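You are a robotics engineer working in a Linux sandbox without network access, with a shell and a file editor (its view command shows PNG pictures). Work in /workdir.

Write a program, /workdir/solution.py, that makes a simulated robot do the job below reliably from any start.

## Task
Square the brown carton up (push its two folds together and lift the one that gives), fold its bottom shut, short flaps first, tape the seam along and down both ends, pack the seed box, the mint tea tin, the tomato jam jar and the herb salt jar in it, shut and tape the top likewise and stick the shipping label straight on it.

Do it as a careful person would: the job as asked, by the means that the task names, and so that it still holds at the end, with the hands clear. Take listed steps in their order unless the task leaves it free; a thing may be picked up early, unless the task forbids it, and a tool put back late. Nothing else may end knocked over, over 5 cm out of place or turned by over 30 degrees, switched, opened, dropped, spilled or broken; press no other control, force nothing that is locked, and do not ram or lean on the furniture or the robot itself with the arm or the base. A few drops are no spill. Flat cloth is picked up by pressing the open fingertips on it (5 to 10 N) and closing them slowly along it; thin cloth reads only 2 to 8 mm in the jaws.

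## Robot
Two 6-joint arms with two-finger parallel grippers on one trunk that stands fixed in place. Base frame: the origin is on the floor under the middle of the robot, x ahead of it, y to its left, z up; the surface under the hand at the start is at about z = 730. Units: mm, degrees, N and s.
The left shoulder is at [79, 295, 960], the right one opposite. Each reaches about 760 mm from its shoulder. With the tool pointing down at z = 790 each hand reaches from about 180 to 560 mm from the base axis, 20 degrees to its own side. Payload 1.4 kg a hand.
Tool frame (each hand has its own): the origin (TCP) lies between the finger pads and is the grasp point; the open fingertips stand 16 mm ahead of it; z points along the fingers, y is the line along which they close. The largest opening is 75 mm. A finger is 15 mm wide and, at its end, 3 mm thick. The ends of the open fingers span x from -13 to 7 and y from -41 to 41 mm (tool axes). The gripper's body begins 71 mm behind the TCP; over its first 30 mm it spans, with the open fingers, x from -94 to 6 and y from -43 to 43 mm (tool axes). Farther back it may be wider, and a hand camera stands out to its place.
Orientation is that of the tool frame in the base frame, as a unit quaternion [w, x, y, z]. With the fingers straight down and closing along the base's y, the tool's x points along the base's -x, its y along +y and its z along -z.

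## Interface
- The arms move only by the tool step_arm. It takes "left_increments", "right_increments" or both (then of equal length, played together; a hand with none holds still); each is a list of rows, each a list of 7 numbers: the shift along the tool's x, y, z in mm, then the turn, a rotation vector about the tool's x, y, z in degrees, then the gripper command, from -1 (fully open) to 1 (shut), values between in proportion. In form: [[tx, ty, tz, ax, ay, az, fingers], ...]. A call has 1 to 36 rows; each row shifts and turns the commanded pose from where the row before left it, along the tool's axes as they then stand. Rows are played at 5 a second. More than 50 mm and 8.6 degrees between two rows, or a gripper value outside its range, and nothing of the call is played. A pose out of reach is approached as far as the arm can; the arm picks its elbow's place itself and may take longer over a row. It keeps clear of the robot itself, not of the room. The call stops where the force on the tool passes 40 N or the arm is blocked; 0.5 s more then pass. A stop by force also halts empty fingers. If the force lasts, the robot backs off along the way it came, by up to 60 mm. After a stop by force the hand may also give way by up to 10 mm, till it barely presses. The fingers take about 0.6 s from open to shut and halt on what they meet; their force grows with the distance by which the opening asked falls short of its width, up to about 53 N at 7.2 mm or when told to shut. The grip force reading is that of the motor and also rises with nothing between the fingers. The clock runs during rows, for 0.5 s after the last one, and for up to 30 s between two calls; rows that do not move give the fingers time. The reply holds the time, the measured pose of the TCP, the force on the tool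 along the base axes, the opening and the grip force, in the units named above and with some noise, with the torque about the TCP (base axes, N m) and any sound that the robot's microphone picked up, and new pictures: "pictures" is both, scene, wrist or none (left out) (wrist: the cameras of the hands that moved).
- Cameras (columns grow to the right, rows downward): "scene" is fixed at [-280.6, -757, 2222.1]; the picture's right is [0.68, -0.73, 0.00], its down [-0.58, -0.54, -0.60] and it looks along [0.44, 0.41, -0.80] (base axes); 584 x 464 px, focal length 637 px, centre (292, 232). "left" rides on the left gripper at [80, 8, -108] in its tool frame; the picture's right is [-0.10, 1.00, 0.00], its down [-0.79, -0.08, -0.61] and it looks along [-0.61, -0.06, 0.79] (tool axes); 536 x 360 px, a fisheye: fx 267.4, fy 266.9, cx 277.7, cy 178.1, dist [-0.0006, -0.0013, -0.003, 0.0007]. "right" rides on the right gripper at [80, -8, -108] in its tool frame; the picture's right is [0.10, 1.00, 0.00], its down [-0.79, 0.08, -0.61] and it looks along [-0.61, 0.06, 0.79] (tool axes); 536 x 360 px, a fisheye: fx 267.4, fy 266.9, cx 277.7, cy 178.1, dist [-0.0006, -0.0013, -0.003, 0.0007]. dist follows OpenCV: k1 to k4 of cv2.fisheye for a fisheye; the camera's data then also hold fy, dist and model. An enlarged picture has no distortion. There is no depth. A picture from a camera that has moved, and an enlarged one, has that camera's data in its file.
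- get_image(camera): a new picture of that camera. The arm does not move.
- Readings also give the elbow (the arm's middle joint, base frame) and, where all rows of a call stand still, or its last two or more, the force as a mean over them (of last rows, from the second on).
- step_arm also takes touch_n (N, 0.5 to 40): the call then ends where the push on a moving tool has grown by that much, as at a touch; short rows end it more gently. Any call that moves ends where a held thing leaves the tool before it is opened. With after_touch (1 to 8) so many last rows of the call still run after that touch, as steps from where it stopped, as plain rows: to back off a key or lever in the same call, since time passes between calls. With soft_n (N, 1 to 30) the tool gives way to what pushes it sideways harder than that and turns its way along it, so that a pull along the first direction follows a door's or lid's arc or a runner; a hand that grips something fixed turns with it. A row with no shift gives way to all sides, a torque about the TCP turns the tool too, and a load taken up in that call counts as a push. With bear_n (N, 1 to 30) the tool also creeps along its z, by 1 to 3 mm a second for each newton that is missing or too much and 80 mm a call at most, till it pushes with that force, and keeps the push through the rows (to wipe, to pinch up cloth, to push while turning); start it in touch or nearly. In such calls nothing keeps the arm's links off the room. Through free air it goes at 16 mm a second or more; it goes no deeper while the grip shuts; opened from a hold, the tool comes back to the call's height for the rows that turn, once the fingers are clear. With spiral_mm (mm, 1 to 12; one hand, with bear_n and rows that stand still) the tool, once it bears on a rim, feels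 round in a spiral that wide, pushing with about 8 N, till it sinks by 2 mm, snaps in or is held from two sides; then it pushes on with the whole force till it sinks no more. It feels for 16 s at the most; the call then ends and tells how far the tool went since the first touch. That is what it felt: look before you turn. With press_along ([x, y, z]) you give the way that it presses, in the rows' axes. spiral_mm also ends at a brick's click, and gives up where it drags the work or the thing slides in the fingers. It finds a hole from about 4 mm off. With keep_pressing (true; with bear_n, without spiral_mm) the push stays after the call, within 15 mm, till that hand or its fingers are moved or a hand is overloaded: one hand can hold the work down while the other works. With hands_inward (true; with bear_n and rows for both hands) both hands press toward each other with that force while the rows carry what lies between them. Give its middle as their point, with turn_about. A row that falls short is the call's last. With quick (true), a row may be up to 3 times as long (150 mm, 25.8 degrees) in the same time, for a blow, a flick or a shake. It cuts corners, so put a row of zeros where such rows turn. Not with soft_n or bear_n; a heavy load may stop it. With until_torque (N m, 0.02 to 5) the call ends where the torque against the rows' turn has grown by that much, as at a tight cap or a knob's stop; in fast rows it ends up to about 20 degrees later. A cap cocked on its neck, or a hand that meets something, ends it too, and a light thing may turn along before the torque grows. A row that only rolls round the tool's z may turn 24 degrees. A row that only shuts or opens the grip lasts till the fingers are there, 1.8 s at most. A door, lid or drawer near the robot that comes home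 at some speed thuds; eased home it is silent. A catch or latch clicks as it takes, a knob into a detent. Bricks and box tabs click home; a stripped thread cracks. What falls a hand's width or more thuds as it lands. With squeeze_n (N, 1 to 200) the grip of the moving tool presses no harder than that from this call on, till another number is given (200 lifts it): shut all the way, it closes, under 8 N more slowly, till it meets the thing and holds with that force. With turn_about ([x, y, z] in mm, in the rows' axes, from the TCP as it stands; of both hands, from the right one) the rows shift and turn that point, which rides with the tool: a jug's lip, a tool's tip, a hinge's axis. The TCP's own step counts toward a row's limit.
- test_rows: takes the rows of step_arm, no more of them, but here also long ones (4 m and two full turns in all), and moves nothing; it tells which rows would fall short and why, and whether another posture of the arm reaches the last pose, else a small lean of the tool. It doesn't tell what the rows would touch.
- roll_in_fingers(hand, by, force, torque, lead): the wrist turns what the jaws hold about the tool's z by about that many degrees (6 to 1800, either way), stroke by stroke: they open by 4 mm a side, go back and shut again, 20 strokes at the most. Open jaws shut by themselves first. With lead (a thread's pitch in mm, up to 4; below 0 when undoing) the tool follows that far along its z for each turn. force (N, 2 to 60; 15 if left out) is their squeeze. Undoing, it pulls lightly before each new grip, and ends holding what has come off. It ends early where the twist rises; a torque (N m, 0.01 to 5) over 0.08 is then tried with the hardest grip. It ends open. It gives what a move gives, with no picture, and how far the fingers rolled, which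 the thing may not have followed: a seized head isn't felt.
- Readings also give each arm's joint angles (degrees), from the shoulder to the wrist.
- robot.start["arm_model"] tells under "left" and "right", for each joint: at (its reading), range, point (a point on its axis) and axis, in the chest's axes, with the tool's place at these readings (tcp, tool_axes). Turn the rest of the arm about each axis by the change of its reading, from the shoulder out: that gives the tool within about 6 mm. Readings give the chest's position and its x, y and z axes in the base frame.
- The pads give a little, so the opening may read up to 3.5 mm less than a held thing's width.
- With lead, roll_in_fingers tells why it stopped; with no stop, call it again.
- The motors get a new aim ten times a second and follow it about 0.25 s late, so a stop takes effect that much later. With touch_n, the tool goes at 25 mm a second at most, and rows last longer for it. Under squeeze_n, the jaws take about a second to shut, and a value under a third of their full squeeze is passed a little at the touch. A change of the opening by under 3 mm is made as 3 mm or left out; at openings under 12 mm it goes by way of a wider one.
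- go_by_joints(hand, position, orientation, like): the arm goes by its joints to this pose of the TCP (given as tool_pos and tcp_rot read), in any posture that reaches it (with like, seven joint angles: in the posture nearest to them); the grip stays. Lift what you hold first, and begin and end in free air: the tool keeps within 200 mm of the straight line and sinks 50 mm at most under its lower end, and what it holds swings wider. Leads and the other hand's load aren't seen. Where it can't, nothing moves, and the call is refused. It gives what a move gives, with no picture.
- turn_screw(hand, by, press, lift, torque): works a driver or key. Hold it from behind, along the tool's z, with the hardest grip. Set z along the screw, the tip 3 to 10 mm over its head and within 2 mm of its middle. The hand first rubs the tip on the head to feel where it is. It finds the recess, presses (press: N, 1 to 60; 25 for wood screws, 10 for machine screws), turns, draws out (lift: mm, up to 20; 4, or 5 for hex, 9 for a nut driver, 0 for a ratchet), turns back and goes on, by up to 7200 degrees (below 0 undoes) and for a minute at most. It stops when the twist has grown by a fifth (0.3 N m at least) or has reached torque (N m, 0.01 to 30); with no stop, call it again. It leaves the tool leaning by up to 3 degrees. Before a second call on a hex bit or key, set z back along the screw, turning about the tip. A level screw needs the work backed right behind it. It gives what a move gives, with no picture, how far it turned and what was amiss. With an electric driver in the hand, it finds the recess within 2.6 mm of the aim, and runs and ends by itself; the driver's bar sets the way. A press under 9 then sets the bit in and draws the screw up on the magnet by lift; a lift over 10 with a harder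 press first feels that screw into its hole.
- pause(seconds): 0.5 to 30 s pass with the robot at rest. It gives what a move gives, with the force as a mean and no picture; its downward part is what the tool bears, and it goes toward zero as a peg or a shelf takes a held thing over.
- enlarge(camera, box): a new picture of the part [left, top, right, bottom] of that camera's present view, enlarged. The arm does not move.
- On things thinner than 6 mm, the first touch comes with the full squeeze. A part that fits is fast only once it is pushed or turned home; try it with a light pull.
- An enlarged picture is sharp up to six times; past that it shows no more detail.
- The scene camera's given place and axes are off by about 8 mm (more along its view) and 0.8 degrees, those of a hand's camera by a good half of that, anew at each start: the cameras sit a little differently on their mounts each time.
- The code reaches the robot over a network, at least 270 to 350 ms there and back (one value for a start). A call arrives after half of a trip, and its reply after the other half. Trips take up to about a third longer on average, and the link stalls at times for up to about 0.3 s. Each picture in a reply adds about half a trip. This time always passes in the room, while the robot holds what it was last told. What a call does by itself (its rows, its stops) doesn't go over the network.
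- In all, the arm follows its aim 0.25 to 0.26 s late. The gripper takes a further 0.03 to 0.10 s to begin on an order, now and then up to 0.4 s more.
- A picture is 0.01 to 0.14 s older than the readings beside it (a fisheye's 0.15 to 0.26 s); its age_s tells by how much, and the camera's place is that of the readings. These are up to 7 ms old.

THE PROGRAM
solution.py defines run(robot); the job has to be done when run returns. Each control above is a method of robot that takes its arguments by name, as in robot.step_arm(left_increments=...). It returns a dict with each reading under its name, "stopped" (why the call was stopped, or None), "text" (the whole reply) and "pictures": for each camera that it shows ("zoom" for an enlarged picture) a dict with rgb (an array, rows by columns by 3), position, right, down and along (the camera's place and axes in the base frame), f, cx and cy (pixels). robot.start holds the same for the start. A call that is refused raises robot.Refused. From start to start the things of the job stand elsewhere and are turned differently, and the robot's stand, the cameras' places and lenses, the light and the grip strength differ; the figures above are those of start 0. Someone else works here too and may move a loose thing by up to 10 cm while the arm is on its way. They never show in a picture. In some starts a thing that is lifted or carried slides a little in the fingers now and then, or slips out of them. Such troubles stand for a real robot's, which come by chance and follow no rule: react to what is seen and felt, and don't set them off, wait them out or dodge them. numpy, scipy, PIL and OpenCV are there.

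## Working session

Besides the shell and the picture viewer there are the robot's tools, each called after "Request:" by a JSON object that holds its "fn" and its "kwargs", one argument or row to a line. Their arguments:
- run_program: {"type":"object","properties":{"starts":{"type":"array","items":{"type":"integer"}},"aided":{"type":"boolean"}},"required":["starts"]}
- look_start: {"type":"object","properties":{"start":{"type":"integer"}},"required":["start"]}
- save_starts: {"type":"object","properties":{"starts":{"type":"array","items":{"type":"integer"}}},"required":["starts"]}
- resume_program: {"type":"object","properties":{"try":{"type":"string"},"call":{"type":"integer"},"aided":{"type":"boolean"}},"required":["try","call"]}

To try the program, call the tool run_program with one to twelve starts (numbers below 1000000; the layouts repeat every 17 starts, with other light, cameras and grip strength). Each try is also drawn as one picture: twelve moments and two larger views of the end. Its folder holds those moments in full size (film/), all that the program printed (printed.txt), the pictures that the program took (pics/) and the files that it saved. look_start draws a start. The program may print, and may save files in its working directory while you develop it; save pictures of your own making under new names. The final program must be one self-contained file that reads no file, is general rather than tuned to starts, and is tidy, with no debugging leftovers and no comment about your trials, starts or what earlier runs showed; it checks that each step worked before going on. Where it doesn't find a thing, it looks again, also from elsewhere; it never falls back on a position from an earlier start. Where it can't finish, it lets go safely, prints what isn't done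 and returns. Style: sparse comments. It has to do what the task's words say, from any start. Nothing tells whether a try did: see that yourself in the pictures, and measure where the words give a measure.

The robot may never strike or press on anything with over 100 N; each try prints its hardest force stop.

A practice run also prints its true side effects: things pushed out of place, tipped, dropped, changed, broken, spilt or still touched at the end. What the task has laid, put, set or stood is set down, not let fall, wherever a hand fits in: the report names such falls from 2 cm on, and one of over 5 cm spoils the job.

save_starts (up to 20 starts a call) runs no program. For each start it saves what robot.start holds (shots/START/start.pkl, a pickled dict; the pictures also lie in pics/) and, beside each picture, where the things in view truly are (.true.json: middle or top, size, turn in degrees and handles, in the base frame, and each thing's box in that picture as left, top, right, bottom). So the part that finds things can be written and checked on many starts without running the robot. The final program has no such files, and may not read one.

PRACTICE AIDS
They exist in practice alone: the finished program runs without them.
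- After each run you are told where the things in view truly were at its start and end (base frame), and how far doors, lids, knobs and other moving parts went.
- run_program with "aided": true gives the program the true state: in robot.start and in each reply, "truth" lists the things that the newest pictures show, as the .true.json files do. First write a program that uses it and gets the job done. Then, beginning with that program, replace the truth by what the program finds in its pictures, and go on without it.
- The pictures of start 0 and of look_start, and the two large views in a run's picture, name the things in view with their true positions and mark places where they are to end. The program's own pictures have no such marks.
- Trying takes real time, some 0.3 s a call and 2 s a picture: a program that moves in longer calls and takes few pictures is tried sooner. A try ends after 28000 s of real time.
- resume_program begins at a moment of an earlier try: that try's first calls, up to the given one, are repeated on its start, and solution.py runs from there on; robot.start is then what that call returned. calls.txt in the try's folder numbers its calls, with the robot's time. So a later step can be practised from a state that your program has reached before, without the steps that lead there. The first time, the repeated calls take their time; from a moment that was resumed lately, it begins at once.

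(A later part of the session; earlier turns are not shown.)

```bash
cd /workdir; wc -l src/*; cp dev/sub.py /tmp/sub.py; cat dev/sub.py; cat dev/build.sh; cat dev/dr.sh
```

```text
   169 src/a_geom.py
   287 src/b_arm.py
   283 src/c_vision.py
    78 src/d_shapes.py
   213 src/e_look.py
   178 src/f_poses.py
   117 src/g_plan.py
   238 src/h_items.py
   261 src/i_carton.py
   215 src/j_tape.py
   102 src/k_job.py
  2141 total
def sub(f,a,b):
    f=f if '/' in f else __import__('glob').glob(f'/workdir/src/{f}_*.py')[0]
    s=open(f).read(); assert s.count(a)==1,(f,a,s.count(a)); open(f,'w').write(s.replace(a,b))
# build.sh [extra.py]: development build; 'final' builds the clean program
cd /workdir
if [ "$1" = final ]; then cat src/*.py > solution.py; else cat src/*.py dev/wrap.py $1 > solution.py; fi
python3 -m pyflakes solution.py 2>/dev/null | grep -v "redefinition\|imported but" ; python3 -c "import ast;ast.parse(open('solution.py').read())"
# dr.sh N..: dry runs, two at a time, without the expected item contacts
cd /workdir; echo $@ | tr ' ' '\n' | OMP_NUM_THREADS=1 xargs -P2 -I{} sh -c 'python3 dev/dryrun.py {} > /tmp/dr{}.txt 2>&1'
for s in $@; do cat /tmp/dr$s.txt; done | sed -E 's/(transfer|let_loose|set_down):[0-9]+\/[lr](toma|seed|mint|herb|table)-[0-9]+ ?//g; s/[a-z_]+:[0-9]+\/([lr]jump-[0-9]+|[lr]reach-0|rcart-[0-9]) ?//g; s/take_gun:[0-9]+\/rgun-1[0-9] ?//; s/take_label:[0-9]+\/llabe-[0-6] ?//g'
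```

```bash
cd /workdir; cat src/i_carton.py
```

```text
# ---------------------------------------------------------------- the carton

class Building(Handling):
    def both(self, aim, steps, **options):
        self.move(**{h: [aim(h, *step) for step in steps] for h in SIDE}, **options)

    def approach(self, aims, opening=0):
        self.park('left')
        for h in ('right', 'left'):
            self.travel(h, aims[h], opening)

    def attempt(self, action, *arguments):
        """After a mishap in the action, open the empty hands and draw them back and up."""
        try:
            return action(*arguments)
        except Trouble as trouble:
            print(f'Mishap: {trouble}')
        if self.width('right') < 10:
            self.right.release()
        low = [h for h in SIDE if self.tip(h)[2] < TABLE + (self.top or ON_FLAPS) + 110]
        self.move(hold=3, openings={h: [max(arm.opening, 24)] for h, arm in self.arms.items() if not len(arm.carried)}, **{h: self.arms[h].now() for h in low})
        for h in low:
            with suppress(Trouble):
                self.move(mm=15, **{h: [self.arms[h].now() @ pose(-20 * Z), shifted(self.arms[h].now() @ pose(-45 * Z), 50 * Z)]})

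    def drag_flat(self, goal):
        """Drag the flat carton with both fingertips pressed on it."""
        C, D = frame(*self.box[:3]), frame(*goal)
        way = {h: self.option(SLIDING[h], [C, blend(C, D, 0.5), D]) for h in SIDE}
        ahead = {h: unit((tip_on_flat(D, h, way[h]).T - tip_on_flat(C, h, way[h]).T)[:2, 3]) for h in SIDE}
        aim = lambda h, t, force, drag, up: tip_on_flat(blend(C, D, t), h, way[h], force, drag * ahead[h], up)
        self.approach({h: aim(h, 0, 0, 0, 70) for h in SIDE})
        self.both(aim, [(0, 0, 0, 15)])
        self.both(aim, [(0, 0, 0, 0), (0, 9, 0, 0)], mm=6, hold=2)
        self.both(aim, [(t, 9, 4, 0) for t in (0, 0.25, 0.5, 0.75, 1)], mm=7, hold=2)
        self.both(aim, [(1, 0, 0, 0), (1, 0, 0, 60)], mm=10)

    def slide_flat(self):
        for _ in range(4):
            goal = self.place_for(SQUARING, LYING, self.box, self.obstacles('carton'))
            if distance(goal, self.box) < 8:
                return
            self.attempt(self.drag_flat, goal)
            self.locate_moved(goal)

    def open_up(self, push):
        """Push the folds together, lift the left one till the carton gives, and bend it over till it stays square."""
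        C = frame(*self.box[:3])
        left, right = (lambda *a, h=h: tip_at_fold(C, h, *a) for h in SIDE)
        folds = lambda h, *k: tips_at_folds(C, *k)[h == 'right']
        self.approach({'left': left(124, 75, 8), 'right': right(-283, 75, 8)})
        self.move(left=left(124, 8, 8), right=right(-283, 8, 8), hold=2)
        self.move(left=[left(124, 0, 8), left(124, 0, 8, (0, -6))], right=[right(-283, 0, 8), right(-283, 0, 8, (0, -12))], mm=5, hold=2)
        self.move(left=left(104, 0, 8, (-4, -4)), mm=5, hold=2)
        self.move(left=left(106, 0, 12, (-12, 0)), right=right(-283, 0, 8, (7, -12)), mm=5, hold=2)
        self.move(left=[left(106, 20, 18, (-10, 0.5)), left(104, 45, 33, (-10, 0))], mm=5, deg=3, hold=1)
        span = lambda: np.linalg.norm(self.tip('left') - self.tip('right'))
        flat = span()
        for force in range(32, 57, 4):
            self.move(left=left(104, 45, 33, (-force, -0.11 * force)), right=right(-283, 0, 8, (0.7 * force, -12)), mm=6, hold=3)
            if self.force('left') @ C[:3, 1] > push or span() < flat - 24:
                break
        self.both(folds, OPENING[:-1], mm=6, deg=3, hold=2)
        if span() < 368:
            self.both(folds, OPENING[-1:] + OVERFOLD, mm=8, deg=3)
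            self.rest(12)
            self.both(folds, UNFOLD, mm=8, deg=3)
            self.move(left=left(150, 120, 36), right=right(-230, 200, 10))
        else:
            self.both(folds, OPENING[2::-1], mm=8, deg=3)
            self.move(left=[left(106, 4, 15), left(126, 4, 15), left(126, 75, 15)], right=[right(-283, 2, 8), right(-290, 4, 8), right(-290, 75, 8)], mm=10)

    def square_up(self):
        for push in (29, 32, 32, 34, 34):
            self.slide_flat()
            self.attempt(self.open_up, push)
            if self.locate_lying(planar(frame(*self.box[:3]) @ SQUARED), 90, 2, hands=['right'])[3] > 70:
                return
        raise Trouble('the carton does not stay square')

    def raise_tube(self, place):
        """Lift the tube by its upper bottom flap and stand it on its top flaps."""
        start, end = frame(*self.box[:3]), frame(*place)
        whole = lambda _, slant: TAKING_UP.aims(start, slant) + [raising_grip(start, end, *k, slant) for k in RAISING[4:] + LOWERING]
        slant = self.option(TAKING_UP._replace(aims=whole), None)
        grip = lambda *k, back=0: raising_grip(start, end, *k, slant, back)
        self.park('right')
        self.travel('left', raising_entry(start, slant, 75), 75)
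        self.jaws('left', 75, hold=0, squeeze_n=200)
        self.move(left=raising_entry(start, slant), mm=15, hold=2)
        self.move(left=grip(*RAISING[0]), mm=7, hold=3, openings={'left': (60, 45, 30, 15, 0)})
        self.check_pinch('left')
        self.move(left=[grip(*k) for k in RAISING[1:-1]], mm=18, hold=1)
        self.move(left=grip(*RAISING[-1]), mm=8, hold=2)
        self.jaws('left', 24)
        self.move(left=[grip(*k) for k in LOWERING], mm=10, hold=1)
        self.jaws('left', 45)
        self.move(left=grip(90, 1, 80, 20, back=65), mm=15)

    def stand_up(self):
        for _ in range(4):
            if self.box[3] < 65:
                self.square_up()
            place = self.place_for(STANDING_UP, ON_FLAPS, self.box, self.obstacles('carton'), np.inf)
            self.attempt(self.raise_tube, place)
            self.locate((ON_FLAPS, np.r_[place, 88, OPEN]), (LYING, self.box), (LYING, np.r_[self.box[:3], 2]), hands=['left'])
            if self.top == ON_FLAPS:
                return
        raise Trouble('the carton does not stand')

    def check_pinch(self, *hands):
        if min(map(self.width, hands)) < 1.2:
            raise Trouble('the fingers missed the flap')

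    def true_up(self, most):
        """Pull the standing tube square by its long flaps."""
        C, square = self.crease_frame(), self.box[3]
        tilt = {h: self.option(TRUING[h], C) for h in SIDE}
        pinch = lambda h, angle, up=0: truing_pinch(C, h, angle, tilt[h], up, -2)
        self.approach({h: pinch(h, square, 45) for h in SIDE}, 44)
        self.both(pinch, [(square,)], mm=15, hold=1)
        self.play({h: [arm.cmd] * 5 for h, arm in self.arms.items()}, {h: (20, 0) for h in SIDE}, squeeze_n=200)
        self.check_pinch(*SIDE)
        self.both(pinch, [(a,) for a in np.linspace(square, most if square < 90 else 88, 4)], mm=5, hold=5)
        self.both(pinch, [(92,)], mm=5, hold=1)
        self.both(pinch, [(92,)] * 3 + [(92, 45)], mm=15, openings={h: [40] for h in SIDE})

    def spread_flaps(self):
        """Bend the long flaps a little outwards, so that they leave room for the hand and for the short flaps."""
        C = self.crease_frame()
        tilt = {h: self.option(SPREADING[h], C) for h in SIDE}
        aim = lambda h, *k: spread(C, h, tilt[h], *k)
        self.approach({h: aim(h, 52, 50) for h in SIDE})
        self.both(aim, [(52,)], mm=15)
        self.both(aim, [(76,), (91, 0, 3)], mm=6, hold=4)
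        self.both(aim, [(62,), (62, 50)], mm=12)

    def fold_short(self):
        C, most = self.crease_frame(), 115 if self.top == ON_FLAPS else 105
        turn = {h: self.option(SHORT_FLAPS[h], C) for h in SIDE}
        push = lambda h, angle, force: short_push(C, h, angle, turn[h], force)
        self.approach({h: shifted(push(h, -20, 0).T, 35 * Z) for h in SIDE}, 40)
        self.both(push, [(-18, 0)], mm=15, hold=1)
        self.both(push, [(0, 0), (15, 2), (30, 3), (45, 3), (60, 3), (75, 3), (90, 3), (most, 3)], mm=10, hold=2)
        self.both(push, [(80, 0), (50, 0), (25, 0)], mm=12)
        self.rise(*SIDE, by=40)

    def fold_long(self):
        """The left hand folds the back flap, then the front flap; the right hand holds down what lies beneath."""
        C = self.crease_frame()
        tilt, azimuth = {s: self.option(PINCHING[s], C) for s in PINCHING}, self.option(IRONING, C)
        back, front = (lambda angle, *k, s=s: long_pinch(C, s, angle, tilt[s], *k) for s in (1, -1))
        press = lambda *k: back_press(C, azimuth, *k)
        self.park('left')
        if self.box[6] < 25:
            self.travel('right', iron(C, 110), 0)
            self.travel('left', back(-4, 55), 44)
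            self.move(left=back(-4), right=iron(C, 55), mm=15, hold=1)
            self.jaws('left', 20, 0, squeeze_n=200)
            self.check_pinch('left')
            self.move(left=back(0), right=iron(C, -8), mm=10, hold=2)
            self.move(left=[back(a) for a in (10, 20, 30, 45)], mm=8, deg=5, hold=1)
            self.move(right=[iron(C, 40), iron(C, 85)], mm=15)
            self.move(left=[back(a) for a in (55, 65, 78)], right=[iron(C, 85), press(70), press(50)], mm=15, deg=5, hold=1)
            self.move(right=press(14, 3), mm=8, hold=2)
            self.jaws('left', 14)
            self.move(left=back(78, 50), mm=15)
            self.move(right=press(CARD + 3, 9), left=[back(78, 58, 15), back(40, 60, 10), front(0, 60)], openings={'left': [44]}, deg=7.5)
        else:
            self.travel('right', press(85), 0)
            self.move(right=[press(45), press(14, 3), press(CARD + 3, 9)], mm=8)
            self.travel('left', front(0, 60), 44)
        self.move(left=front(0), mm=15, hold=2)
        self.jaws('left', 20, 0, squeeze_n=200)
        self.check_pinch('left')
        self.move(left=[front(a) for a in (10, 20, 30, 40)], mm=8, deg=4, hold=2)
        self.move(right=[press(20), press(90)], mm=12)
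        self.move(left=[front(a) for a in (52, 65, 80)], mm=8, deg=5, hold=4)
        self.move(left=front(49), deg=5, hold=3, openings={'left': (0, 0, 0, 0, 0, 22)})
        self.move(left=front(49, 55), mm=15)

    def fold_shut(self):
        pulls = [104, 112, 120, 128] if self.top == ON_FLAPS else []
        for _ in range(10):
            square, front, left, back, right = self.box[3:]
            if min(front, back) > 33:
                return
            if min(left, right) > 40 and square > 83:
                self.settle(FOLDING, leeway=3)
                self.attempt(self.fold_long)
                self.locate_standing(self.box, TENT, HALF, BEGUN, hands=['right'])
            elif pulls and not 87.5 < square < 95:
                self.settle(STANDING_UP, leeway=2)
                self.attempt(self.true_up, pulls.pop(0))
                self.locate_standing(self.box, OPEN, BEGUN, hands=['right'])
            else:
                self.settle(FOLDING, leeway=2)
                self.attempt(self.fold_short)
                self.locate_standing(self.box, BEGUN, OPEN, hands=['left'])
        raise Trouble('the flaps do not stay folded')

    def hold_sides(self, C, x, z, turns):
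        aim = lambda h, *k: side_grip(C, h, x, z, turns[h], *k)
        self.approach({h: aim(h, 32) for h in SIDE})
        self.both(aim, [(0,)], mm=10, hold=1)
        self.both(aim, [(0, 11)], mm=10, hold=2)

    def carry(self, goal):
        """Move the standing carton between two fingertips."""
        C, D = self.crease_frame(), frame(*goal, TABLE + self.top)
        first, last = ({h: self.option(CARRYING[h], F) for h in SIDE} for F in (C, D))
        lift = 0 if self.packed else 10
        aim = lambda h, t, up, *k: side_grip(blend(C, D, t), h, 0, up - 34, first[h] + t * (last[h] - first[h]), *k)
        self.hold_sides(C, 0, -34, first)
        self.both(aim, [(t, lift, 0, 11) for t in (0, 0.33, 0.67, 1)] + [(1, 0, 0, 11)], mm=10, deg=5, hold=2)
        self.both(aim, [(1, 0, 0), (1, 5, 32)], mm=10)

    def settle(self, task, leeway=0):
        """Bring the standing carton to a place that suits the task."""
        for _ in range(3):
            goal = self.place_for(task, self.top, self.box, self.obstacles('carton', *['gun'] * (task is TAPING)), ENOUGH - leeway)
            if distance(goal, self.box) < 8:
                return
            self.attempt(self.carry, goal)
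            self.locate_moved(goal)

    def swing_round(self):
        """Quarter turns: lifted off centre between two fingertips, the carton swings round by its weight."""
        first = int(self.top == ON_WALL)
        C = frame(*self.box[:3], TABLE + ON_FLAPS) @ pose(-6.5 * first * X)
        turns = {h: self.option(TURNING[h], C) for h in SIDE}
        aim = lambda h, x, z, *k: side_grip(C, h, x, z, turns[h], *k)
        self.hold_sides(C, *PIVOTS[first][0], turns)
        for path, then in list(zip(PIVOTS, ([(*PIVOTS[1][0], 20), (*PIVOTS[1][0], 0)], [(0, -20, 45)])))[first:]:
            self.both(aim, [(*path[0], 0, 11)], mm=10, hold=2)
            self.both(aim, [(*p, 0, 11) for p in path[1:-1]], mm=10, hold=3)
            self.both(aim, [(*path[-1], 0, 11)], mm=10, hold=2)
            self.both(aim, [(*path[-1], 0), (*path[-1], 22)] + then, mm=10, hold=1)

    def turn_over(self):
        for _ in range(4):
            if self.top == ON_FLAPS:
                self.settle(TURNING_OVER)
            self.attempt(self.swing_round)
            place = np.r_[self.box[:3], 90]
            self.locate((ON_BOTTOM, np.r_[place, OPEN]), (ON_WALL, place), (ON_FLAPS, np.r_[place, SHUT]), hands=['right'])
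            if self.top == ON_BOTTOM:
                return
        raise Trouble('the carton does not turn over')

    def fill(self):
        self.settle(OPENING_OUT, leeway=2)
        self.attempt(self.spread_flaps)
        self.locate_standing(self.box, (-4, 0, -4, 0))
        self.settle(PACKING)
        self.pack()
        for name in self.packed:
            del self.things[name]
        self.locate_standing(self.box, hands=['right'])
```

```bash
cd /workdir; cat src/f_poses.py src/g_plan.py
```

```text
# ---------------------------------------------------------------- how the hands meet the carton

# What one hand has to reach in a step: aims(frame, option) for one of the options.
Reach = namedtuple('Reach', 'hand aims options opening carried beside', defaults=((0,), 0, EMPTY, None))


def tip_on_flat(C, hand, way, force=0, drag=(0, 0), up=0):
    s, (turn, tilt) = SIDE[hand], way
    spot = apply(C, (0, -80 + 135 * s, (9, 12)[s < 0] + up))
    bearing = np.degrees(np.arctan2(spot[1] - 300 * s, spot[0] - 60))
    return touch(pose(), spot, pointing(bearing + turn, tilt), vec(7, 0, 16), (*drag, -force))


def tip_at_fold(C, hand, y, z, tilt, force=(0, 0), lean=10):
    s = SIDE[hand]
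    return touch(C, (0, y, z), rot(X, -s * tilt) @ rot(Y, -lean) @ DOWN, vec(4, -3 * s, 16), (0, *force))


def tips_at_folds(C, left_up, right_up, force, left_tilt, right_tilt):
    """Both tips on the folds, with the walls that meet on the table raised by the angles."""
    left = vec(-121 + 2 * LONG * cos(left_up), 2 * LONG * sin(left_up))
    right = vec(-121 - 2 * WIDE * cos(right_up), 2 * WIDE * sin(right_up))
    push = unit(right - left) * force
    under = (3 + left_up / 5) * min(left_up / 12, 1) - 1
    return (tip_at_fold(C, 'left', left[0] - 2, left[1] - under, left_tilt, push),
            tip_at_fold(C, 'right', right[0] - 3 * sin(right_up), right[1] - 3 - 7 * sin(right_up), right_tilt, -push))


OPENING = ((12, 0, 22, 33, 8), (10, 10, 20, 30, 12), (5, 22, 17, 22, 20), (0, 32, 14, 15, 25), (0, 45, 10, 15, 25), (0, 60, 6, 18, 25))
OVERFOLD = ((0, 73, 5, 25, 15), (12, 72, 6, 32, 15), (25, 70, 6, 38, 15), (30, 80, 6, 42, 12), (33, 90, 6, 45, 10), (35, 98, 5, 50, 10), (36, 105, 5, 52, 10))
UNFOLD = ((33, 90, 4, 48, 10), (25, 85, 4, 42, 10), (15, 85, 3, 42, 10), (6, 85, 2, 40, 10), (0, 82, 0, 36, 10), (0, 65, 0, 36, 10))

# Standing the tube up: its angle, the share of the way, the hand's roll and the lift.
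RAISING = ((0, 0, 28, 0), (10, 0, 28, 0), (20, 0.02, 28, 0), (30, 0.07, 30, 8), (40, 0.25, 45, 15), (50, 0.51, 60, 18),
           (60, 0.78, 72, 22), (70, 1, 80, 25), (72, 1, 80, 6))
LOWERING = ((80, 1, 80, 3), (90, 1, 80, 3))


def slanted(slant, back):
    along = vec(cos(slant), -sin(slant), 0)
    return pose(-back * along, axes(along, np.cross(Z, along)))


def raising_entry(C, slant, back=0):
    return C @ pose((-117, 25, 2 * WIDE + 1.5 * CARD), rot(Y, 28)) @ slanted(slant, back)


def raising_grip(start, end, angle, way, roll, up, slant, back=0):
    """The left hand on the upper bottom flap; start and end are the frames of the lying and the standing tube."""
    foot = blend(start @ pose((HIGH + FLAP, 0, 0)), end @ pose((-71, 0, 0)), way)
    hinge = rot(Y, angle) @ (-2 * HIGH - FLAP, 25, 2 * WIDE + 1.5 * CARD) + up * Z
    return foot @ pose(hinge, rot(Y, roll)) @ pose(-66 * X) @ slanted(slant, back)


def side_grip(C, hand, x, z, turn, out=0, force=0):
    """A fingertip's corner on an end wall, which may swing about it."""
    s = SIDE[hand]
    R = rot(Y, turn) @ rot(X, -s * (45 if s > 0 else 32)) @ rot(Y, -25) @ DOWN
    return touch(C, (x, s * (LONG + CARD + out), z), R, vec(7, -3 * s, 16), (0, -s * force, 0))


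TURNS = {'left': (0, -12, 12, -24), 'right': (-8, -20, 4, -32)}


# The following frames lie on the carton's axis, at the height of the long flaps' creases.

def short_push(C, hand, angle, turn, force=0):
    """Both open fingertips on a short flap."""
    s, radius = SIDE[hand], np.interp(angle, (90, 120), (62, 54))
    normal = vec(0, s * cos(angle), sin(angle))
    R = rot(normal, turn) @ pointing(-90 * s, np.interp(angle, (60, 90, 120), (44, 42, 38)))
    spot = vec(0, s * (LONG - radius * sin(angle)), radius * cos(angle) - CARD) + CARD * normal
    return touch(C, spot, R, min((vec(-8, 0, 16), vec(7, 0, 16)), key=lambda edge: R @ edge @ normal), -force * normal)


def long_pinch(C, side, angle, tilt, back=0, up=0):
    """The left hand on the end of the back flap (side 1) or of the front flap (side -1)."""
    fold = rot(Y, -side * angle)
    R = fold @ pointing(-90, tilt)
    return touch(C, vec(side * WIDE, 80, up) + fold @ (side * CARD / 2, 0, 47) - back * R[:, 2], R, vec(7, 0, 16))


def truing_pinch(C, hand, square, tilt, up=0, flap=0):
    """The left hand on the back flap or the right hand on the front flap of the skewed carton."""
    s, R = SIDE[hand], pointing(-90 * SIDE[hand], tilt)
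    spot = s * vec(WIDE * sin(square) + CARD / 2 - 66 * sin(flap), 48 - WIDE * cos(square), 0) + (66 * cos(flap) + up) * Z
    return touch(C, spot, R, vec(0, 0, 0))


def iron(C, z):
    """The right hand's tip on one short flap and its heel on the other."""
    return touch(C, (-24, 0, z), pointing(88, 39, 180), vec(-52, 0, -22))


def back_press(C, azimuth, z, force=0):
    return touch(C, (30, -25, z), pointing(azimuth, 29, 180), vec(-8, 0, 16), (0, 0, -force))


def spread(C, hand, tilt, x, up=0, force=0):
    """A fingertip inside the back flap (left hand) or the front flap (right hand)."""
    s = SIDE[hand]
    return touch(C, (s * x, 5 * s, 58 + up), pointing(-90 * s, tilt), TIP, (s * force, 0, 0))


def bridge(C, z, tilt, force=0):
    """The left hand's open fingers on both long flaps."""
    return touch(C, (0, 70, CARD + z), pointing(-90, tilt), vec(7, 0, 16), (0, 0, -force))


def corner_pin(C, z, way, force=0):
    return touch(C, (56, 75, CARD + z), pointing(*way, -90), TIP, (0, 0, -force))


GUN_GRIP = pose((-48, -17, 27), rot(Z, 180) @ DOWN)


def roller_at(C, y, z, slope, force=(0, 0), grip=GUN_GRIP):
    """The gun in the plane of the seam, its roller's middle at y and z over the top; at slope 90 it points down."""
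    G = C @ pose((0, y, CARD + z), rot(X, slope - 90) @ axes(-X, -Z)) @ pose(-ROLLER)
    return Aim(G @ grip, C[:3, :3] @ (0, *force), apply(inv(grip), ROLLER))


def label_pinch(F, tilt, x=0, z=0):
    """F is the label's frame, on its face."""
    return F @ pose((x - 54, 0, z + 2), pointing(0, tilt, 90))


def label_seat(C, side):
    return C @ pose((37 * side, 0, CARD), rot(Z, -90))


def label_press(F, x, up, force=0):
    return touch(F, (x, 0, up), pointing(0, 50), vec(7, 0, 16), (0, 0, -force))


def holding(hand, *grips):
    return Reach(hand, lambda C, turn: [side_grip(C, hand, x, z, turn, *k) for x, z in grips for k in ((30,), (0, 11))], TURNS[hand])


SLANTS = (60, 68, 52, 76)
SQUARED = pose((-2, -28, 0))  # how the wall on the table moves while the carton is opened
PIVOTS = (((-50, -62), (-40, -31), (-15, 4), (-5, 14), (-5, -48)), ((-27, -98), (-15, -66), (0, -43), (0, -87)))

SLIDING = {h: Reach(h, lambda frames, way, h=h: [tip_on_flat(C, h, way, force, up=up) for C in frames for force, up in ((8, 0), (0, 60))],
                    list(itertools.product((0, -25, 25, -45), (20, 30)))) for h in SIDE}
TAKING_UP = Reach('left', lambda C, slant: [raising_entry(C, slant, 70), raising_entry(C, slant), raising_grip(C, C, *RAISING[3], slant)], SLANTS, 75)
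PUTTING_DOWN = Reach('left', lambda C, slant: [raising_grip(shifted(C, -ON_FLAPS * Z), shifted(C, -ON_FLAPS * Z), *k, slant) for k in (RAISING[-2], LOWERING[-1])], SLANTS, 45)
TRUING = {h: Reach(h, lambda C, tilt, h=h: [truing_pinch(C, h, a, tilt, b) for a, b in ((80, 38), (106, 0), (92, 38))], tilts, 40)
          for h, tilts in (('left', (60, 68, 52)), ('right', (35, 45, 25)))}
SHORT_FLAPS = {h: Reach(h, lambda C, turn, h=h: [short_push(C, h, a, turn, 3 * (a > 0)) for a in (-18, 30, 80, 115)], (0, 8, -8, 16, -16, 24), 40) for h in SIDE}
PINCHING = {s: Reach('left', lambda C, tilt, s=s: [long_pinch(C, s, a, tilt, b) for a, b in ((-4, 50), (0, 0), (45, 0), (78, 0), (78, 45))], (75, 82, 68, 88), 10) for s in (1, -1)}
IRONING = Reach('right', lambda C, azimuth: [iron(C, 100), iron(C, -8), back_press(C, azimuth, 80), back_press(C, azimuth, CARD, 10)], (100, 95, 88))
SPREADING = {h: Reach(h, lambda C, tilt, h=h: [spread(C, h, tilt, 55, 45), spread(C, h, tilt, 92, 0, 3)], tilts) for h, tilts in (('left', (48, 55, 40)), ('right', (25, 35, 15)))}
BRIDGING = Reach('left', lambda C, tilt: [bridge(C, 70, tilt), bridge(C, 0, tilt, 21)], (32, 40, 48, 24), 75)
ROLLING = Reach('right', lambda C, _: [roller_at(C, *k) for k in ((130, -58, 39, (-5, -1)), (135, 12, 39, (0, -4)), (160, -40, 54), (-170, -40, 120),
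                                                               (-130, -55, 120, (6, 0)), (-100, 12, 85, (0, -9)))], (0,), 22, balls_at(inv(GUN_GRIP), GUN_BALLS))
PINNING = Reach('left', lambda C, way: [corner_pin(C, 2, way, 14), corner_pin(C, 40, way)], ((-140, 54), (-130, 56), (-137, 60), (-125, 58)), beside=ROLLING)
SEATING = Reach('left', lambda C, o: [label_pinch(label_seat(C, o[0]), o[1], *k) for k in ((18, 90), (0, 2), (-45, 30))] + [label_press(label_seat(C, o[0]), x, 0, 8) for x in (-45, 45)],
                list(itertools.product((-1, 1), (63, 68, 58))), 10)
CARRYING = {h: holding(h, (0, -34)) for h in SIDE}
TURNING = {h: holding(h, PIVOTS[0][0], PIVOTS[0][3], PIVOTS[1][0]) for h in SIDE}

# What a step asks of the carton's place: the hands' reach, the room on the table, how far it may stand over the edge
# and spheres that it has to leave free.
Task = namedtuple('Task', 'reaches yaws xs ys overhang free', defaults=((-84, 84), (-119, 119), -8, EMPTY))
SQUARING = Task([
    Reach('left', lambda C, slant: TAKING_UP.aims(C @ SQUARED, slant), SLANTS, 75),
    Reach('left', lambda C, _: [tip_at_fold(C, 'left', 100, 0, 8, (0, -5)), tip_at_fold(C, 'left', 104, 45, 33, (-46, -5))] + [tips_at_folds(C, *k)[0] for k in (OVERFOLD[0], OVERFOLD[-1], UNFOLD[-1])]),
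    Reach('right', lambda C, _: [tip_at_fold(C, 'right', -283, 0, 8), tip_at_fold(C, 'right', -283, 0, 8, (32, -12))] + [tips_at_folds(C, *k)[1] for k in (OPENING[3], OVERFOLD[-1])]),
], (0, -8, 8, 16), (-131, 131), (-275, 115), 30)
FOLDING = Task([*PINCHING.values(), IRONING, *SHORT_FLAPS.values(), *CARRYING.values()], (0, -8, 8))
STANDING_UP = FOLDING._replace(reaches=FOLDING.reaches + [PUTTING_DOWN, *TRUING.values()])
TAPING = Task([ROLLING, PINNING, BRIDGING, *CARRYING.values()], (36, 31, 41, 26))
TURNING_OVER = Task([*TURNING.values(), *CARRYING.values()], (0, -8, 8, 16), (-135, 115), overhang=30)
LABELLING = Task([SEATING, *CARRYING.values()], (30, 20, 10, 0, 40))
OPENING_OUT = Task([*SPREADING.values(), *CARRYING.values()], (0, -8, 8, 16))


# ---------------------------------------------------------------- where to work

AMPLE, ENOUGH = 8.0, 3.0  # degrees from the joints' limits, or half the mm from other things


def footprint(task, place):
    spots = grid(np.linspace(*task.xs, 9), np.linspace(*task.ys, 13), [15])
    return np.c_[apply(frame(*place), spots), np.zeros(len(spots))]


def distance(a, b):
    return np.linalg.norm((np.subtract(a[:3], b[:3])) * (1, 1, 2))


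class Planning(Looking):
    top = LYING

    def filled_by(self, reach, C, option):
        arm = self.arms[reach.hand]
        return np.vstack([arm.balls(arm.joints_for(aim)[0], reach.opening, reach.carried) for aim in reach.aims(C, option)])

    def ease(self, reach, C, parts=(), floor=-np.inf):
        """How well a hand reaches its aims, with the best of the options, and that option."""
        arm, best = self.arms[reach.hand], (floor, None)
        other = self.filled_by(reach.beside, C, 0) if reach.beside else None
        for option in reach.options:
            least = AMPLE
            for aim in reach.aims(C, option):
                q, margin = arm.joints_for(aim)
                least = min(least, margin)
                if least > best[0]:
                    balls = arm.balls(q, reach.opening, reach.carried)
                    least = min(least, clearance(balls, [*parts, *BODY]) / 2, spacing(balls, other) / 2 if reach.beside else least)
                if least <= best[0]:
                    break
            best = max(best, (least, option), key=lambda b: b[0])
            if least == AMPLE:
                break
        return best if best[1] is not None else (-np.inf, None)

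    def option(self, reach, C):
        return self.ease(reach, C, self.obstacles('carton'))[1]

    def suited(self, task, top, place, parts, floor=-np.inf):
        ground = footprint(task, place)
        least = min(AMPLE, clearance(ground, parts) / 2, ENOUGH + (ground[:, 0].min() + task.overhang - self.edge) / 2,
                    clearance(task.free, [block(task.xs, task.ys, (0, top), T=frame(*place))]) / 2 - 3)
        for reach in task.reaches:
            if least > floor:
                least = min(least, self.ease(reach, frame(*place, TABLE + top), parts, floor)[0])
        return least

    def place_for(self, task, top, here, parts, enough=ENOUGH):
        """The present place if it suits the task enough, else the nearest that suits it well."""
        if self.suited(task, top, here[:3], parts, enough - 1) >= enough:
            return vec(*here[:3])
        best = -np.inf, None
        for place in sorted(grid(range(305, 541, 15), range(-270, 1, 15), task.yaws), key=lambda p: distance(p, here)):
            cost = distance(place, here) / 45
            if AMPLE - cost > best[0]:
                best = max(best, (self.suited(task, top, place, parts, best[0] + cost) - cost, place), key=lambda b: b[0])
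        return best[1]

    def sweep(self, task, top, place, parts):
        """Spheres that fill what the carton and the arms take up in a task."""
        C = frame(*place, TABLE + top)
        return np.vstack([footprint(task, place)] + [self.filled_by(r, C, self.ease(r, C, parts)[1]) for r in task.reaches])

    def fixtures(self, task):
        return self.obstacles('carton', *ITEMS, *['gun'] * (task is TAPING))

    def work_room(self):
        """Plan where the carton is to be in each step, as if the items were not there."""
        here, self.plan, balls = self.known['carton'].place, {}, []
        for task, top in ((SQUARING, LYING), (STANDING_UP, ON_FLAPS), (TAPING, ON_FLAPS), (TURNING_OVER, ON_FLAPS), (OPENING_OUT, ON_BOTTOM), (PACKING, ON_BOTTOM), (FOLDING, ON_BOTTOM), (TAPING, ON_BOTTOM)):
            place = self.place_for(task, top, here, self.fixtures(task), ENOUGH if task is SQUARING else np.inf)
            balls += [self.sweep(task, top, place, self.fixtures(task)), footprint(task, (here + place) / 2)]
            self.plan[id(task), top] = place
            here = planar(frame(*place) @ SQUARED) if task is SQUARING else place
        balls = np.vstack(balls)
        return balls[balls[:, 2] - balls[:, 3] < TABLE + 110]

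    def locate(self, *states, hands=()):
        """Find the carton again; the states (stance, values) are those in which it may be, the likeliest first."""
        self.things['carton'] = carton_at(*states[0])
        points, empty = corners_of(self.things['carton']), [h for h in ('right', 'left') if not len(self.arms[h].carried)]
        self.park(*empty[::-1], clear_of=points)
        views, spare, starts = self.glance(points), empty * 2, states
        for hand in hands:
            views += self.look(hand, points, 1, (300, 420))
        while True:
            fits = [(stance, fit(partial(carton_at, stance), v, views, (20, 20, 8, 1 + v[3] / 18, 6, 3, 6, 3)[:len(v)])) for stance, v in starts]
            stance, found = max(fits, key=lambda f: f[1].quality * f[1].points)
            if found.quality > 0.68 and (found.doubt[:3] < (2, 2, 1.5)).all() or not spare:
                break
            views += self.look(spare.pop(0), points, 1, (320, 450))
            starts = [(stance, found.values)] + [(s, np.r_[place, v[3:]]) for s, v in states for place in likely_places(
                placed(carton_at(s, np.r_[0, 0, 0, v[3:]]), pose(-TABLE * Z)), views, around(v, 120, 15), v[2] + np.arange(-32, 33, 8), 2)]
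        if found.quality < 0.45:
            raise Trouble('the carton is not as it should be')
        self.top, self.box, self.things['carton'] = stance, found.values, carton_at(stance, found.values)
        return self.box

    def locate_standing(self, place, *stages, hands=()):
        guesses = [np.r_[place[:3], 90, flaps] for flaps in stages] or [np.r_[place[:3], self.box[3:]]]
        return self.locate(*((self.top, g) for g in guesses), hands=hands)

    def locate_moved(self, goal):
        return self.locate(*((self.top, np.r_[self.box[:3] + t * (goal - self.box[:3]), self.box[3:]]) for t in (1, 0.5, 0)))

    def locate_lying(self, place, *squares, hands=()):
        return self.locate(*((LYING, np.r_[place[:3], s]) for s in squares), hands=hands)

    def crease_frame(self):
        return frame(*self.box[:3], TABLE + self.top)
```

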